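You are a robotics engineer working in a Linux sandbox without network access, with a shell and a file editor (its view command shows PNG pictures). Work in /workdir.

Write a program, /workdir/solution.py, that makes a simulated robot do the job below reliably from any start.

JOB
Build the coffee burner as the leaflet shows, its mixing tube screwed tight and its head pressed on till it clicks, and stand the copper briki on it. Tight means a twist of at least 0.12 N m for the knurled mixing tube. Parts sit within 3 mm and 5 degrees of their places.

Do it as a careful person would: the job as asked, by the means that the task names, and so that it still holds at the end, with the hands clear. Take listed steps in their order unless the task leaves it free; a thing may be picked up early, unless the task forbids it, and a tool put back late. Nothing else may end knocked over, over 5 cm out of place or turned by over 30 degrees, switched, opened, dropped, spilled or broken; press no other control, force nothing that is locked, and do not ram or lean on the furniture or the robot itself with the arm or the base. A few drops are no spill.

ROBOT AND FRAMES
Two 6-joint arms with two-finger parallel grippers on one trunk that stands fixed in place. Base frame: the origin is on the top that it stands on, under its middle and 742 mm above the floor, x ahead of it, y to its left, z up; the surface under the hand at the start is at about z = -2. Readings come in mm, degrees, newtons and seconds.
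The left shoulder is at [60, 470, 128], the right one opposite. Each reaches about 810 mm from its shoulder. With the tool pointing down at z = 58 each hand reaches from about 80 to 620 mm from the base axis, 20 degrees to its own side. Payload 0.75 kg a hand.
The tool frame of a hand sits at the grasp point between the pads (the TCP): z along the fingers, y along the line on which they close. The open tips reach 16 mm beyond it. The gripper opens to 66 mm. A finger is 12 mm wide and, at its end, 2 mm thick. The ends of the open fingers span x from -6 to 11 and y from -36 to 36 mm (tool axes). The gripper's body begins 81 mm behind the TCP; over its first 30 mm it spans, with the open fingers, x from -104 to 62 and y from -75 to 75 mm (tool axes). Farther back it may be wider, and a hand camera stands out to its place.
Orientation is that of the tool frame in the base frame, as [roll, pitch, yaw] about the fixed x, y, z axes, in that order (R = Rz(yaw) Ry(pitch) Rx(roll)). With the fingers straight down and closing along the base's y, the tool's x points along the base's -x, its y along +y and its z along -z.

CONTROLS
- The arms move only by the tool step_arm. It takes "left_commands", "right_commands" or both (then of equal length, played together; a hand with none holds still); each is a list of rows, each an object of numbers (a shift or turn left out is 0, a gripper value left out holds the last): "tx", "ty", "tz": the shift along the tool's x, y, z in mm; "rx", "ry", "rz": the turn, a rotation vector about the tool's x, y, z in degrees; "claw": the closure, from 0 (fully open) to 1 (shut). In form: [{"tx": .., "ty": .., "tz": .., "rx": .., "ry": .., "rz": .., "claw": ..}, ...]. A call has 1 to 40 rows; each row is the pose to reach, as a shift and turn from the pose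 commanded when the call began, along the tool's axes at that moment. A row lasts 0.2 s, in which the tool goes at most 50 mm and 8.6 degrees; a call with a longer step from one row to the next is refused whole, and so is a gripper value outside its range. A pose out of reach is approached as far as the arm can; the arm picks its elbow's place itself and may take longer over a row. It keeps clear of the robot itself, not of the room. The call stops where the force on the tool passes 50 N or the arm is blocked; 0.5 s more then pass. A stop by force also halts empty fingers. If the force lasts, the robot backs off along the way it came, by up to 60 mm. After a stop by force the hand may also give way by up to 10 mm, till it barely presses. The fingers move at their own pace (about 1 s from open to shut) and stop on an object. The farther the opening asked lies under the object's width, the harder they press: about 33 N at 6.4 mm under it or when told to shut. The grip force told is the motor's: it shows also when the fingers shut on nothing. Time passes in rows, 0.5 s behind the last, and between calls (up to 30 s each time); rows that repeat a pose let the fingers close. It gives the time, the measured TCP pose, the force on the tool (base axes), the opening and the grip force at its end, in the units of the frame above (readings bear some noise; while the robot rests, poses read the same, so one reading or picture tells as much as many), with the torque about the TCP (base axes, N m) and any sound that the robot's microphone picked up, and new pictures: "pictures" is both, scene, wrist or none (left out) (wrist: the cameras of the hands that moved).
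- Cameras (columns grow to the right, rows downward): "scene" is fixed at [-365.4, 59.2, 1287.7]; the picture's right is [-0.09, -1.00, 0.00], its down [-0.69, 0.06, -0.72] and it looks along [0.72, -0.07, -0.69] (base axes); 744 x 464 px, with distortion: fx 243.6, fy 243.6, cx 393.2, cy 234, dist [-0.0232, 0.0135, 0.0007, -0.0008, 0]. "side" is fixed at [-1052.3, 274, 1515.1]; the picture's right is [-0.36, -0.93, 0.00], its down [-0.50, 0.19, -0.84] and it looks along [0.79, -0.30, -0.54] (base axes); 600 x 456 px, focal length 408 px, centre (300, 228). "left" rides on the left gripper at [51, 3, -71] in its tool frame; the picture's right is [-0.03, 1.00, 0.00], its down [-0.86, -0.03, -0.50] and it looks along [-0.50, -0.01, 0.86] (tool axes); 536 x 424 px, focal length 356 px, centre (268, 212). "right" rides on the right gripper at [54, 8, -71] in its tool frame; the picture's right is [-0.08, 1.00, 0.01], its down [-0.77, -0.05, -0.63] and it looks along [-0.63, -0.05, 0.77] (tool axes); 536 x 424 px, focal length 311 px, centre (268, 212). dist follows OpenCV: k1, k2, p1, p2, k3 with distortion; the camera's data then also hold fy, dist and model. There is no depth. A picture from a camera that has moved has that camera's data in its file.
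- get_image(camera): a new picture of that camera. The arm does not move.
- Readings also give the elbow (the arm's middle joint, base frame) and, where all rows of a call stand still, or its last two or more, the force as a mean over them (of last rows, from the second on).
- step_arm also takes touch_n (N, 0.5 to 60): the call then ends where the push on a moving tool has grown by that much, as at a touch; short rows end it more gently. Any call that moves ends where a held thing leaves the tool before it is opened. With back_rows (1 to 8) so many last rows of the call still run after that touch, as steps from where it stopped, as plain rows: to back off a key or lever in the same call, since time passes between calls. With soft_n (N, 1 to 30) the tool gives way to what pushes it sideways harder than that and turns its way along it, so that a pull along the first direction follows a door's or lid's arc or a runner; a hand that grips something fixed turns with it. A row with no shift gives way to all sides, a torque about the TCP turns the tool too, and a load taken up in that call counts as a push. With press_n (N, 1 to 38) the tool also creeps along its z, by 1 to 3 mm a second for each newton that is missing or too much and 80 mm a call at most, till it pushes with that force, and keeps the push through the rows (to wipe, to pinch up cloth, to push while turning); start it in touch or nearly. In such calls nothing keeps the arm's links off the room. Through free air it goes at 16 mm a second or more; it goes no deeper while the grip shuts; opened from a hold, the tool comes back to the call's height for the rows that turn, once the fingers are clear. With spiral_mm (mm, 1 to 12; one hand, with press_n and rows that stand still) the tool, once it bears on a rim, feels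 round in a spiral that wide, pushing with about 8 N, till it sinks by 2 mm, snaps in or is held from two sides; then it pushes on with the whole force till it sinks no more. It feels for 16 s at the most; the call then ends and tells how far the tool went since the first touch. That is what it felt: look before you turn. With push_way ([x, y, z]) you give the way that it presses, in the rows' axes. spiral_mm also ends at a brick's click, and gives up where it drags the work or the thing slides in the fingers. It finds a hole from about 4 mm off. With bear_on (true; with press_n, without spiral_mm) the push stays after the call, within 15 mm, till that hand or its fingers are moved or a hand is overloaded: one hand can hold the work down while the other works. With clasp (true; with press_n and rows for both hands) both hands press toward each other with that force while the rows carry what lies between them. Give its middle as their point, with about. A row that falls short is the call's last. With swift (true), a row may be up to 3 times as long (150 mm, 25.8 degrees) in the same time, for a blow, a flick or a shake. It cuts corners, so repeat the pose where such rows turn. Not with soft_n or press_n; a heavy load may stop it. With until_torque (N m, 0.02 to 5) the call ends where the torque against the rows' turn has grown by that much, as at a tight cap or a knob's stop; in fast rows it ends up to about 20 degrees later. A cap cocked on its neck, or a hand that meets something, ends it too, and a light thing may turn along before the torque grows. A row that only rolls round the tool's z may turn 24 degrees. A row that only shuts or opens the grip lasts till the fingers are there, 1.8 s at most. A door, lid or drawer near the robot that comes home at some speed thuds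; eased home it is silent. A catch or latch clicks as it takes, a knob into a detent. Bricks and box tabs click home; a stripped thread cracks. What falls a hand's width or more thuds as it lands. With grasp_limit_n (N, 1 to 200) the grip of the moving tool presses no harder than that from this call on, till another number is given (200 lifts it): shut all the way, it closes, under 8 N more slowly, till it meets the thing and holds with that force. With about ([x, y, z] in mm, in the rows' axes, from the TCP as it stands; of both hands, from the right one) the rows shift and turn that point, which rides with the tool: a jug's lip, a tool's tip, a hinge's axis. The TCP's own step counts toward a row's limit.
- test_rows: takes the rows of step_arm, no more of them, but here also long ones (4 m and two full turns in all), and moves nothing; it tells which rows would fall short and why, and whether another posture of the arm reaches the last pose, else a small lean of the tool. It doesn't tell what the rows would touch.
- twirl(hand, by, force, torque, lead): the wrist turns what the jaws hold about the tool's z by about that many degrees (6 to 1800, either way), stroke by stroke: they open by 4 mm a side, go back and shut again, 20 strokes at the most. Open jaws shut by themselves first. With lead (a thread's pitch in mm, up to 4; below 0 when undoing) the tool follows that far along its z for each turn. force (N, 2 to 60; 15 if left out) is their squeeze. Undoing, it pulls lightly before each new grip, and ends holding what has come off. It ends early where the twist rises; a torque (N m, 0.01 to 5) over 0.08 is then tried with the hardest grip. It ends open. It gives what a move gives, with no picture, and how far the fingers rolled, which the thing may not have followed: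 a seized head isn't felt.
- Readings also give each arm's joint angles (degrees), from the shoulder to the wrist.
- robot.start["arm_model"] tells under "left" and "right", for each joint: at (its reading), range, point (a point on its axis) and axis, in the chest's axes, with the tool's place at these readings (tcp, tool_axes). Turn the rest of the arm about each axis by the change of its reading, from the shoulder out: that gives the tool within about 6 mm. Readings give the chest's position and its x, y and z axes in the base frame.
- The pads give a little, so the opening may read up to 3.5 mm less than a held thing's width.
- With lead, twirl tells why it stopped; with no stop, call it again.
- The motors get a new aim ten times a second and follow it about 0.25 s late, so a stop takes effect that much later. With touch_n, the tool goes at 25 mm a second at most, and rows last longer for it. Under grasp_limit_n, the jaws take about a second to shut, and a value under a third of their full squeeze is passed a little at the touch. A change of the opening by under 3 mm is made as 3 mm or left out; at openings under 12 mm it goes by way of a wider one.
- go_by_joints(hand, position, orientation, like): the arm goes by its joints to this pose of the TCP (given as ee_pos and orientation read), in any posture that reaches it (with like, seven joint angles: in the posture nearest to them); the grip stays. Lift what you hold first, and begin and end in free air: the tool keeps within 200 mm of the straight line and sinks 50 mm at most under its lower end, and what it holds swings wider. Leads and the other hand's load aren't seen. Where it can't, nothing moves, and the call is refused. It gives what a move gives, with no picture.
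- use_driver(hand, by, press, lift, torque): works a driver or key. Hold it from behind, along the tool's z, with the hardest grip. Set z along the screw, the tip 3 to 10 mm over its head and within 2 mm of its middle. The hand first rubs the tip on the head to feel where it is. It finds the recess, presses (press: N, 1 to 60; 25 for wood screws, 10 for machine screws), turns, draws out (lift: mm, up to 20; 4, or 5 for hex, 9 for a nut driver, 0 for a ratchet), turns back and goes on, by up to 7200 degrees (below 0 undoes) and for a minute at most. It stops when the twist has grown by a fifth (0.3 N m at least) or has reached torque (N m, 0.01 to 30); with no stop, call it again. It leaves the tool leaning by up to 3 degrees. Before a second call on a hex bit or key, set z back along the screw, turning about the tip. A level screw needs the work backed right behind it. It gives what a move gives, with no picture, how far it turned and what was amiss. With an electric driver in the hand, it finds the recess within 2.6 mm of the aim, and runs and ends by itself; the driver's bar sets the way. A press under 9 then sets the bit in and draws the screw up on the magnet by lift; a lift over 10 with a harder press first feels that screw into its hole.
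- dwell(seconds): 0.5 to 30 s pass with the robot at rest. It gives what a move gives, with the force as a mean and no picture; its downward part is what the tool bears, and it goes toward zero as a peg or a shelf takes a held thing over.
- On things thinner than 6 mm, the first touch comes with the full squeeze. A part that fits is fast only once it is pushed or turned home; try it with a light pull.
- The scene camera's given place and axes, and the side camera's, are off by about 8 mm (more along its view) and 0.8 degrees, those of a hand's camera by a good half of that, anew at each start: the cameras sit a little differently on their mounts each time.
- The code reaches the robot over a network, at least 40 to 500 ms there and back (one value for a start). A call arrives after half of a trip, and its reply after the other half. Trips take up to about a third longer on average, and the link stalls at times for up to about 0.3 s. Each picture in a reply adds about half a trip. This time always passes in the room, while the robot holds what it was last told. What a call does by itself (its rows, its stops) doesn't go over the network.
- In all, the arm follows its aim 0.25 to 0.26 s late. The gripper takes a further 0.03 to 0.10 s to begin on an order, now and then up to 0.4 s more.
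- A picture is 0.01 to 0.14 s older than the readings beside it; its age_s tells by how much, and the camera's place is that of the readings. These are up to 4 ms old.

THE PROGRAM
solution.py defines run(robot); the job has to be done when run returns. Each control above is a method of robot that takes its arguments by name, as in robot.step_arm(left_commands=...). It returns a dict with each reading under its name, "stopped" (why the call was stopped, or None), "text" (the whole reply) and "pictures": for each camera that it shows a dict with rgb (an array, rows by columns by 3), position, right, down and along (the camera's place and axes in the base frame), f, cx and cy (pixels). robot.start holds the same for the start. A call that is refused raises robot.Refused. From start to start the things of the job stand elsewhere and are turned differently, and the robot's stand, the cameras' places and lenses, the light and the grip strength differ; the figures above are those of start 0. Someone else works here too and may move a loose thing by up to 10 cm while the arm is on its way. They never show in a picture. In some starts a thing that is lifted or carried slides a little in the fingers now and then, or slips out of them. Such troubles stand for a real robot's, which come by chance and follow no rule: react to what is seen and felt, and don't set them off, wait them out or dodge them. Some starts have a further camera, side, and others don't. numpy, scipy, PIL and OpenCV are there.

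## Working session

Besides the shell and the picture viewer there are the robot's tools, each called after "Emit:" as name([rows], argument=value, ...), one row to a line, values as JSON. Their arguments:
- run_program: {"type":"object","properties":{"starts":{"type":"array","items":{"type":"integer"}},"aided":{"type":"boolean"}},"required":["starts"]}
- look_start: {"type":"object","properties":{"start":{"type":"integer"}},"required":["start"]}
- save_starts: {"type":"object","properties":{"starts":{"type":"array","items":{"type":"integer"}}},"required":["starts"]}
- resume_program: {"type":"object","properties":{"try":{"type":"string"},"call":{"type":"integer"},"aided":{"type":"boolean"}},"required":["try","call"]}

Start 0 reads:
time: 0.0
left_ee_pos: [299.9, 468.6, 317.7]
left_orientation: [179.8, -1.1, -180.0]
left_force: [0.0, -0.5, 0.6]
left_ft_torque: [0.0, -0.02, 0.0]
left_gripper_width: 66.0
left_grip_force: 0.0
left_joint angles: [0.5, -19.4, 0.0, 92.6, -0.2, 108.0, 0.4]
left_elbow: [17.0, 470.0, 431.2]
right_ee_pos: [320.0, -467.0, 323.7]
right_orientation: [-180.0, -1.0, -180.0]
right_force: [0.8, 0.5, -0.7]
right_ft_torque: [0.01, -0.04, 0.01]
right_gripper_width: 66.0
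right_grip_force: 0.2
right_joint angles: [0.7, -15.5, 0.0, 87.9, 0.0, 108.5, 0.7]
right_elbow: [37.0, -469.9, 433.0]
chest position: [0.1, -0.0, 128.1]
chest axes: [[1.0, 0.0, 0.0], [0.0, 1.0, 0.0], [0.0, 0.0, 1.0]]
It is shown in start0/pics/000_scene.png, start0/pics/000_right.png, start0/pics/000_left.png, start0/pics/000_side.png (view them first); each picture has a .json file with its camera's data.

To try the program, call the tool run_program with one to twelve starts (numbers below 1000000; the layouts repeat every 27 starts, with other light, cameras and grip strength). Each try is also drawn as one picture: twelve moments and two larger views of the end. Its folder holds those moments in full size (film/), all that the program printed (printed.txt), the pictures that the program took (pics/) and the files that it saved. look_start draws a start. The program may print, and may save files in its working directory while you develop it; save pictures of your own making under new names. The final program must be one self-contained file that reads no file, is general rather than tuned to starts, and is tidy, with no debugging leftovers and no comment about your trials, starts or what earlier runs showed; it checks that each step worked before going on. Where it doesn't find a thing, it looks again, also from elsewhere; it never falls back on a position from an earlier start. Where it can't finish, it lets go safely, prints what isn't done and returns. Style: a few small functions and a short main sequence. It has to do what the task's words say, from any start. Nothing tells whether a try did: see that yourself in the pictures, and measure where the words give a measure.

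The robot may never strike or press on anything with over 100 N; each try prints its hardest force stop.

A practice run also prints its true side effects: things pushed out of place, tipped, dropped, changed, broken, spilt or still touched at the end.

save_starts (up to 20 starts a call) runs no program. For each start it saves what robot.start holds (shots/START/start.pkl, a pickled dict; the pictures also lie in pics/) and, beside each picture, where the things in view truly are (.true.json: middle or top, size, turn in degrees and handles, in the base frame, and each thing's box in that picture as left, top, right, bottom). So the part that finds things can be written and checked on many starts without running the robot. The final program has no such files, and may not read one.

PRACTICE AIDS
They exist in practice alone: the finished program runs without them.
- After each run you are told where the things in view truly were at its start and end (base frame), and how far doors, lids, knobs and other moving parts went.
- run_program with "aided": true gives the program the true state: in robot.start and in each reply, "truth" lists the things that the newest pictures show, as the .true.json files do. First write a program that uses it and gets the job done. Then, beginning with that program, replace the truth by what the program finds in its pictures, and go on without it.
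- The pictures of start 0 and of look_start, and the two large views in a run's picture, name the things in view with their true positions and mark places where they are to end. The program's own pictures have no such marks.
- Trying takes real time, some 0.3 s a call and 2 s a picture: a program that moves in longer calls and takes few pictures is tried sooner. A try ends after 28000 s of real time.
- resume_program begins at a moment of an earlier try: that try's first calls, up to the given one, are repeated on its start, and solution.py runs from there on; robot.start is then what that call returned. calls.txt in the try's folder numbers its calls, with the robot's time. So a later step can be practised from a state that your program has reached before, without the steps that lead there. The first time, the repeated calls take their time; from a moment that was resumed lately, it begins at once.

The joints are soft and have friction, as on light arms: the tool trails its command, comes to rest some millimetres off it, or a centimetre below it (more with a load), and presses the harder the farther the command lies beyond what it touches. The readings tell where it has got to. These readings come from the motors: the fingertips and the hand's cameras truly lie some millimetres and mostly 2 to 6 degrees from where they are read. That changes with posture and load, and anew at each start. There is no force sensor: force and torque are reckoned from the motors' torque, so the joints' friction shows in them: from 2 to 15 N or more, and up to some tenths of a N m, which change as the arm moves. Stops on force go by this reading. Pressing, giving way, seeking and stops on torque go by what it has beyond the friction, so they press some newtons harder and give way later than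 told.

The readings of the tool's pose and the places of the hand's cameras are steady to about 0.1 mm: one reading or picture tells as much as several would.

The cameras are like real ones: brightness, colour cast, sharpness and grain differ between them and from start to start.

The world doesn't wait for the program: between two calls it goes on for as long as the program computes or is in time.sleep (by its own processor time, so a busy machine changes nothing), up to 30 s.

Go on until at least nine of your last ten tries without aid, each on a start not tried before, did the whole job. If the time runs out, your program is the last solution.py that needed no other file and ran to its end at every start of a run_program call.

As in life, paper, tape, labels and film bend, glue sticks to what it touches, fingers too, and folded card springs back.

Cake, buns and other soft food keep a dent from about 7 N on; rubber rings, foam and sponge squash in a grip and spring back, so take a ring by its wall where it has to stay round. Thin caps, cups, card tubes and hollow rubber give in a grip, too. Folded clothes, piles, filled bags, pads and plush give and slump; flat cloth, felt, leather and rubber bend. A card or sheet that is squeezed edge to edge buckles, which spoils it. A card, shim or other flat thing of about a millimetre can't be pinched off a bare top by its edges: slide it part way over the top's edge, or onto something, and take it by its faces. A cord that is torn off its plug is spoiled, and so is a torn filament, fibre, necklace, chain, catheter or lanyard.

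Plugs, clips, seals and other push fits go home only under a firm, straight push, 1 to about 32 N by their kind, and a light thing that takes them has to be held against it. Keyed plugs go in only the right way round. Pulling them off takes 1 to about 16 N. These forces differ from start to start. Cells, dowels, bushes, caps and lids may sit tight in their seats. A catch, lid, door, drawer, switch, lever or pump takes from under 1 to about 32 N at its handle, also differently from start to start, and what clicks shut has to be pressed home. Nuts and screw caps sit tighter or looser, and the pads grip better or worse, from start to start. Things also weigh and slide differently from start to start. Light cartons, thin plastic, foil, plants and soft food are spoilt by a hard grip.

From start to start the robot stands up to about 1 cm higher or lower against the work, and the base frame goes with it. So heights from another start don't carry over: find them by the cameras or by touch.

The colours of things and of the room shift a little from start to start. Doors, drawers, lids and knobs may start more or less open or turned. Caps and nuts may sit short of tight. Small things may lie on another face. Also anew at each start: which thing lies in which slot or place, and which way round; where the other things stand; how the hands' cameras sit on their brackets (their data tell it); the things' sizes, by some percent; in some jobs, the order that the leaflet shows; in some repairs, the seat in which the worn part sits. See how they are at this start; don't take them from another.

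```bash
cd /workdir; ls -laR . | head -50; cat start0/pics/*.json; nproc; free -g
```

```text
.:
total 16
drwxr-xr-x  4 agent agent 4096 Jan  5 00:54 .
drwxr-xr-x 22 root  root  4096 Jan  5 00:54 ..
drwxr-xr-x  2 agent agent 4096 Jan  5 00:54 pics
drwxr-xr-x  3 agent agent 4096 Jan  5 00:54 start0

./pics:
total 8
drwxr-xr-x 2 agent agent 4096 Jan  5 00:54 .
drwxr-xr-x 4 agent agent 4096 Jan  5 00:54 ..

./start0:
total 12
drwxr-xr-x 3 agent agent 4096 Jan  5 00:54 .
drwxr-xr-x 4 agent agent 4096 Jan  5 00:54 ..
drwxr-xr-x 2 agent agent 4096 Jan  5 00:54 pics

./start0/pics:
total 1608
drwxr-xr-x 2 agent agent   4096 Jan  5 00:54 .
drwxr-xr-x 3 agent agent   4096 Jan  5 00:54 ..
-rw-r--r-- 1 agent agent    196 Jan  1  1970 000_left.json
-rw-r--r-- 1 agent agent 267560 Jan  1  1970 000_left.png
-rw-r--r-- 1 agent agent    198 Jan  1  1970 000_right.json
-rw-r--r-- 1 agent agent 308235 Jan  1  1970 000_right.png
-rw-r--r-- 1 agent agent    276 Jan  1  1970 000_scene.json
-rw-r--r-- 1 agent agent 538562 Jan  1  1970 000_scene.png
-rw-r--r-- 1 agent agent    198 Jan  1  1970 000_side.json
-rw-r--r-- 1 agent agent 499417 Jan  1  1970 000_side.png
{"position": [250.1, 472.5, 390.4], "right": [0.0339, 0.9994, 0.0066], "down": [0.8732, -0.0329, 0.4863], "along": [0.4862, -0.0108, -0.8737], "f": 356.2, "cx": 268.0, "cy": 212.0, "age_s": 0.037}{"position": [266.7, -459.3, 395.8], "right": [0.0753, 0.9971, -0.0094], "down": [0.7829, -0.0534, 0.6198], "along": [0.6175, -0.0541, -0.7848], "f": 311.3, "cx": 268.0, "cy": 212.0, "age_s": 0.045}{"position": [-365.4, 59.2, 1287.7], "right": [-0.0939, -0.9956, 0.0], "down": [-0.6877, 0.0649, -0.7231], "along": [0.7199, -0.0679, -0.6908], "f": 243.6, "cx": 393.2, "cy": 234.0, "fy": 243.6, "dist": [-0.0232, 0.0135, 0.0007, -0.0008, 0], "model":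 "radial", "age_s": 0.049}{"position": [-1052.3, 274.0, 1515.1], "right": [-0.3554, -0.9347, 0.0], "down": [-0.504, 0.1916, -0.8422], "along": [0.7872, -0.2993, -0.5392], "f": 408.4, "cx": 300.0, "cy": 228.0, "age_s": 0.091}2
               total        used        free      shared  buff/cache   available
Mem:               3           0           3           0           0           3
Swap:              0           0           0
```

View /workdir/start0/pics/000_scene.png

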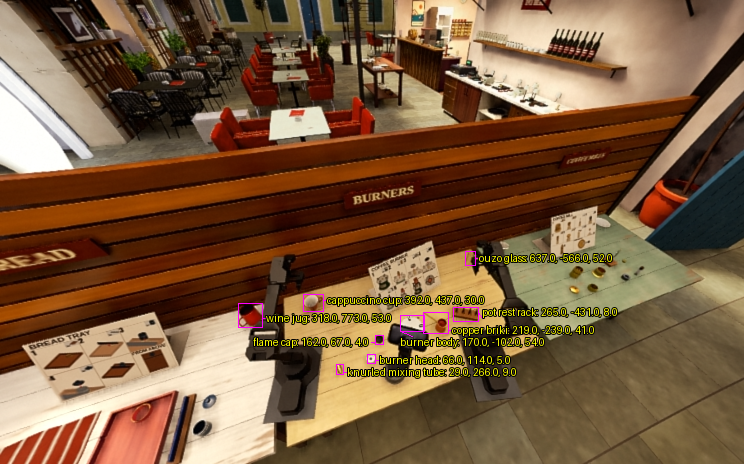

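View /workdir/start0/pics/000_right.png

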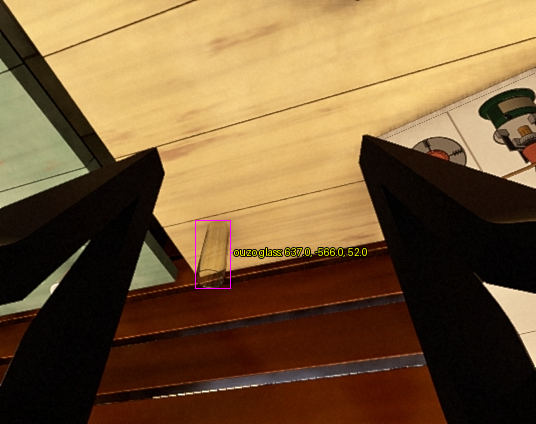

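View /workdir/start0/pics/000_left.png

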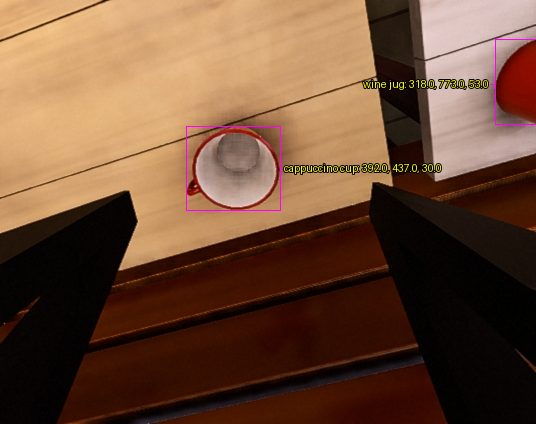

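View /workdir/start0/pics/000_side.png

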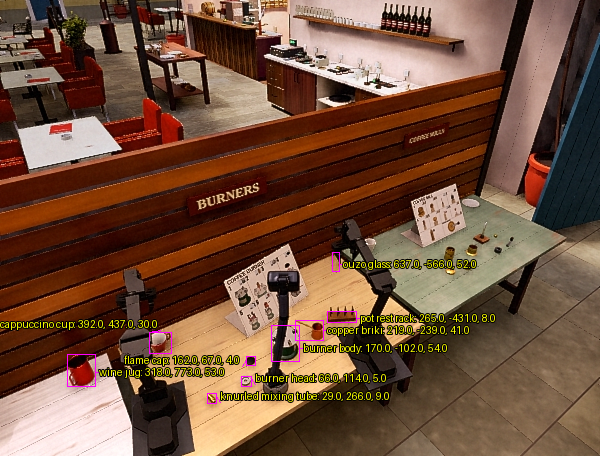

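Emit:
save_starts(starts=[0,1,2,3,4,5,6,7,8,9,10,11,12,13,14,15,16,17,18,19])

```text
shots/0: start.pkl, pics/000_scene.true.json, pics/000_right.true.json, pics/000_left.true.json, pics/000_side.true.json
shots/1: start.pkl, pics/000_scene.true.json, pics/000_right.true.json, pics/000_left.true.json, pics/000_side.true.json
shots/2: start.pkl, pics/000_scene.true.json, pics/000_right.true.json, pics/000_left.true.json, pics/000_side.true.json
shots/3: start.pkl, pics/000_scene.true.json, pics/000_right.true.json, pics/000_left.true.json, pics/000_side.true.json
shots/4: start.pkl, pics/000_scene.true.json, pics/000_right.true.json, pics/000_left.true.json, pics/000_side.true.json
shots/5: start.pkl, pics/000_scene.true.json, pics/000_right.true.json, pics/000_left.true.json, pics/000_side.true.json
shots/6: start.pkl, pics/000_scene.true.json, pics/000_right.true.json, pics/000_left.true.json, pics/000_side.true.json
shots/7: start.pkl, pics/000_scene.true.json, pics/000_right.true.json, pics/000_left.true.json, pics/000_side.true.json
shots/8: start.pkl, pics/000_scene.true.json, pics/000_right.true.json, pics/000_left.true.json, pics/000_side.true.json
shots/9: start.pkl, pics/000_scene.true.json, pics/000_right.true.json, pics/000_left.true.json, pics/000_side.true.json
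shots/10: start.pkl, pics/000_scene.true.json, pics/000_right.true.json, pics/000_left.true.json, pics/000_side.true.json
shots/11: start.pkl, pics/000_scene.true.json, pics/000_right.true.json, pics/000_left.true.json, pics/000_side.true.json
shots/12: start.pkl, pics/000_scene.true.json, pics/000_right.true.json, pics/000_left.true.json, pics/000_side.true.json
shots/13: start.pkl, pics/000_scene.true.json, pics/000_right.true.json, pics/000_left.true.json, pics/000_side.true.json
shots/14: start.pkl, pics/000_scene.true.json, pics/000_right.true.json, pics/000_left.true.json, pics/000_side.true.json
shots/15: start.pkl, pics/000_scene.true.json, pics/000_right.true.json, pics/000_left.true.json, pics/000_side.true.json
shots/16: start.pkl, pics/000_scene.true.json, pics/000_right.true.json, pics/000_left.true.json, pics/000_side.true.json
shots/17: start.pkl, pics/000_scene.true.json, pics/000_right.true.json, pics/000_left.true.json, pics/000_side.true.json
shots/18: start.pkl, pics/000_scene.true.json, pics/000_right.true.json, pics/000_left.true.json, pics/000_side.true.json
shots/19: start.pkl, pics/000_scene.true.json, pics/000_right.true.json, pics/000_left.true.json, pics/000_side.true.json
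```

```bash
cd /workdir; ls -R shots | head -40; cat shots/0/pics/*.true.json
```

```text
shots:
0
1
10
11
12
13
14
15
16
17
18
19
2
3
4
5
6
7
8
9

shots/0:
pics
start.pkl

shots/0/pics:
000_left.json
000_left.png
000_left.true.json
000_right.json
000_right.png
000_right.true.json
000_scene.json
000_scene.png
000_scene.true.json
000_side.json
000_side.png
000_side.true.json

{"time_s": 0.0, "things": [{"name": "burner body", "centre": [170.0, -102.0, 54.0], "size": [125.0, 125.0, 113.0], "yaw": 7.0, "tilt": 0, "foot_top_z": [-2.0, 110.0]}, {"name": "flame cap", "centre": [162.0, 67.0, 4.0], "size": [44.0, 44.0, 13.0], "yaw": 47.0, "tilt": 0, "foot_top_z": [-2.0, 10.0]}, {"name": "copper briki", "centre": [219.0, -239.0, 41.0], "size": [139.0, 58.0, 88.0], "yaw": 60.0, "tilt": 0, "foot_top_z": [-2.0, 85.0]}, {"name": "knurled mixing tube", "centre": [29.0, 266.0, 9.0], "size": [22.0, 22.0, 40.0], "yaw": -158.0, "tilt": 90, "foot_top_z": [-2.0, 20.0]}, {"name": "burner head", "centre": [66.0, 114.0, 5.0], "size": [42.0, 42.0, 15.0], "yaw": 100.0, "tilt": 0, "foot_top_z": [-2.0, 13.0]}, {"name": "cappuccino cup", "centre": [392.0, 437.0, 30.0], "size": [107.0, 86.0, 65.0], "yaw": -64.0, "tilt": 0, "foot_top_z": [-2.0, 62.0], "box": [186, 126, 280, 210]}, {"name": "pot rest rack", "centre": [265.0, -431.0, 8.0], "size": [52.0, 141.0, 21.0], "yaw": -16.0, "tilt": 0, "foot_top_z": [-2.0, 19.0]}, {"name": "wine jug", "centre": [318.0, 773.0, 53.0], "size": [111.0, 81.0, 110.0], "yaw": -26.0, "tilt": 0, "foot_top_z": [-2.0, 108.0], "box": [495, 39, 536, 124]}, {"name": "ouzo glass", "centre": [637.0, -566.0, 52.0], "size": [45.0, 45.0, 110.0], "yaw": -71.0, "tilt": 0, "foot_top_z": [-2.0, 107.0]}]}{"time_s": 0.0, "things": [{"name": "burner body", "centre": [170.0, -102.0, 54.0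], "size": [125.0, 125.0, 113.0], "yaw": 7.0, "tilt": 0, "foot_top_z": [-2.0, 110.0]}, {"name": "flame cap", "centre": [162.0, 67.0, 4.0], "size": [44.0, 44.0, 13.0], "yaw": 47.0, "tilt": 0, "foot_top_z": [-2.0, 10.0]}, {"name": "copper briki", "centre": [219.0, -239.0, 41.0], "size": [139.0, 58.0, 88.0], "yaw": 60.0, "tilt": 0, "foot_top_z": [-2.0, 85.0]}, {"name": "knurled mixing tube", "centre": [29.0, 266.0, 9.0], "size": [22.0, 22.0, 40.0], "yaw": -158.0, "tilt": 90, "foot_top_z": [-2.0, 20.0]}, {"name": "burner head", "centre": [66.0, 114.0, 5.0], "size": [42.0, 42.0, 15.0], "yaw": 100.0, "tilt": 0, "foot_top_z": [-2.0, 13.0]}, {"name": "cappuccino cup", "centre": [392.0, 437.0, 30.0], "size": [107.0, 86.0, 65.0], "yaw": -64.0, "tilt": 0, "foot_top_z": [-2.0, 62.0]}, {"name": "pot rest rack", "centre": [265.0, -431.0, 8.0], "size": [52.0, 141.0, 21.0], "yaw": -16.0, "tilt": 0, "foot_top_z": [-2.0, 19.0]}, {"name": "wine jug", "centre": [318.0, 773.0, 53.0], "size": [111.0, 81.0, 110.0], "yaw": -26.0, "tilt": 0, "foot_top_z": [-2.0, 108.0]}, {"name": "ouzo glass", "centre": [637.0, -566.0, 52.0], "size": [45.0, 45.0, 110.0], "yaw": -71.0, "tilt": 0, "foot_top_z": [-2.0, 107.0], "box": [195, 220, 230, 288]}]}{"time_s": 0.0, "things": [{"name": "burner body", "centre": [170.0, -102.0, 54.0], "size": [125.0, 125.0, 113.0], "yaw": 7.0, "tilt": 0, "foot_top_z": [-2.0, 110.0], "box": [400, 315, 424, 331]}, {"name": "flame cap", "centre": [162.0, 67.0, 4.0], "size": [44.0, 44.0, 13.0], "yaw": 47.0, "tilt": 0, "foot_top_z": [-2.0, 10.0], "box": [375, 335, 383, 344]}, {"name": "copper briki", "centre": [219.0, -239.0, 41.0], "size": [139.0, 58.0, 88.0], "yaw": 60.0, "tilt": 0, "foot_top_z": [-2.0, 85.0], "box": [423, 312, 448, 333]}, {"name": "knurled mixing tube", "centre":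 [29.0, 266.0, 9.0], "size": [22.0, 22.0, 40.0], "yaw": -158.0, "tilt": 90, "foot_top_z": [-2.0, 20.0], "box": [336, 364, 343, 374]}, {"name": "burner head", "centre": [66.0, 114.0, 5.0], "size": [42.0, 42.0, 15.0], "yaw": 100.0, "tilt": 0, "foot_top_z": [-2.0, 13.0], "box": [367, 354, 375, 363]}, {"name": "cappuccino cup", "centre": [392.0, 437.0, 30.0], "size": [107.0, 86.0, 65.0], "yaw": -64.0, "tilt": 0, "foot_top_z": [-2.0, 62.0], "box": [303, 294, 323, 311]}, {"name": "pot rest rack", "centre": [265.0, -431.0, 8.0], "size": [52.0, 141.0, 21.0], "yaw": -16.0, "tilt": 0, "foot_top_z": [-2.0, 19.0], "box": [453, 307, 478, 321]}, {"name": "wine jug", "centre": [318.0, 773.0, 53.0], "size": [111.0, 81.0, 110.0], "yaw": -26.0, "tilt": 0, "foot_top_z": [-2.0, 108.0], "box": [238, 303, 262, 327]}, {"name": "ouzo glass", "centre": [637.0, -566.0, 52.0], "size": [45.0, 45.0, 110.0], "yaw": -71.0, "tilt": 0, "foot_top_z": [-2.0, 107.0], "box": [465, 251, 475, 265]}]}{"time_s": 0.0, "things": [{"name": "burner body", "centre": [170.0, -102.0, 54.0], "size": [125.0, 125.0, 113.0], "yaw": 7.0, "tilt": 0, "foot_top_z": [-2.0, 110.0], "box": [271, 325, 299, 361]}, {"name": "flame cap", "centre": [162.0, 67.0, 4.0], "size": [44.0, 44.0, 13.0], "yaw": 47.0, "tilt": 0, "foot_top_z": [-2.0, 10.0], "box": [246, 356, 255, 365]}, {"name": "copper briki", "centre": [219.0, -239.0, 41.0], "size": [139.0, 58.0, 88.0], "yaw": 60.0, "tilt": 0, "foot_top_z": [-2.0, 85.0], "box": [295, 320, 323, 340]}, {"name": "knurled mixing tube", "centre": [29.0, 266.0, 9.0], "size": [22.0, 22.0, 40.0], "yaw": -158.0, "tilt": 90, "foot_top_z": [-2.0, 20.0], "box": [207, 393, 216, 403]}, {"name": "burner head", "centre": [66.0, 114.0, 5.0], "size": [42.0, 42.0, 15.0], "yaw": 100.0, "tilt": 0, "foot_top_z": [-2.0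, 13.0], "box": [241, 376, 251, 386]}, {"name": "cappuccino cup", "centre": [392.0, 437.0, 30.0], "size": [107.0, 86.0, 65.0], "yaw": -64.0, "tilt": 0, "foot_top_z": [-2.0, 62.0], "box": [149, 332, 171, 353]}, {"name": "pot rest rack", "centre": [265.0, -431.0, 8.0], "size": [52.0, 141.0, 21.0], "yaw": -16.0, "tilt": 0, "foot_top_z": [-2.0, 19.0], "box": [327, 311, 356, 322]}, {"name": "wine jug", "centre": [318.0, 773.0, 53.0], "size": [111.0, 81.0, 110.0], "yaw": -26.0, "tilt": 0, "foot_top_z": [-2.0, 108.0], "box": [67, 354, 95, 386]}, {"name": "ouzo glass", "centre": [637.0, -566.0, 52.0], "size": [45.0, 45.0, 110.0], "yaw": -71.0, "tilt": 0, "foot_top_z": [-2.0, 107.0], "box": [332, 252, 339, 271]}]}
```

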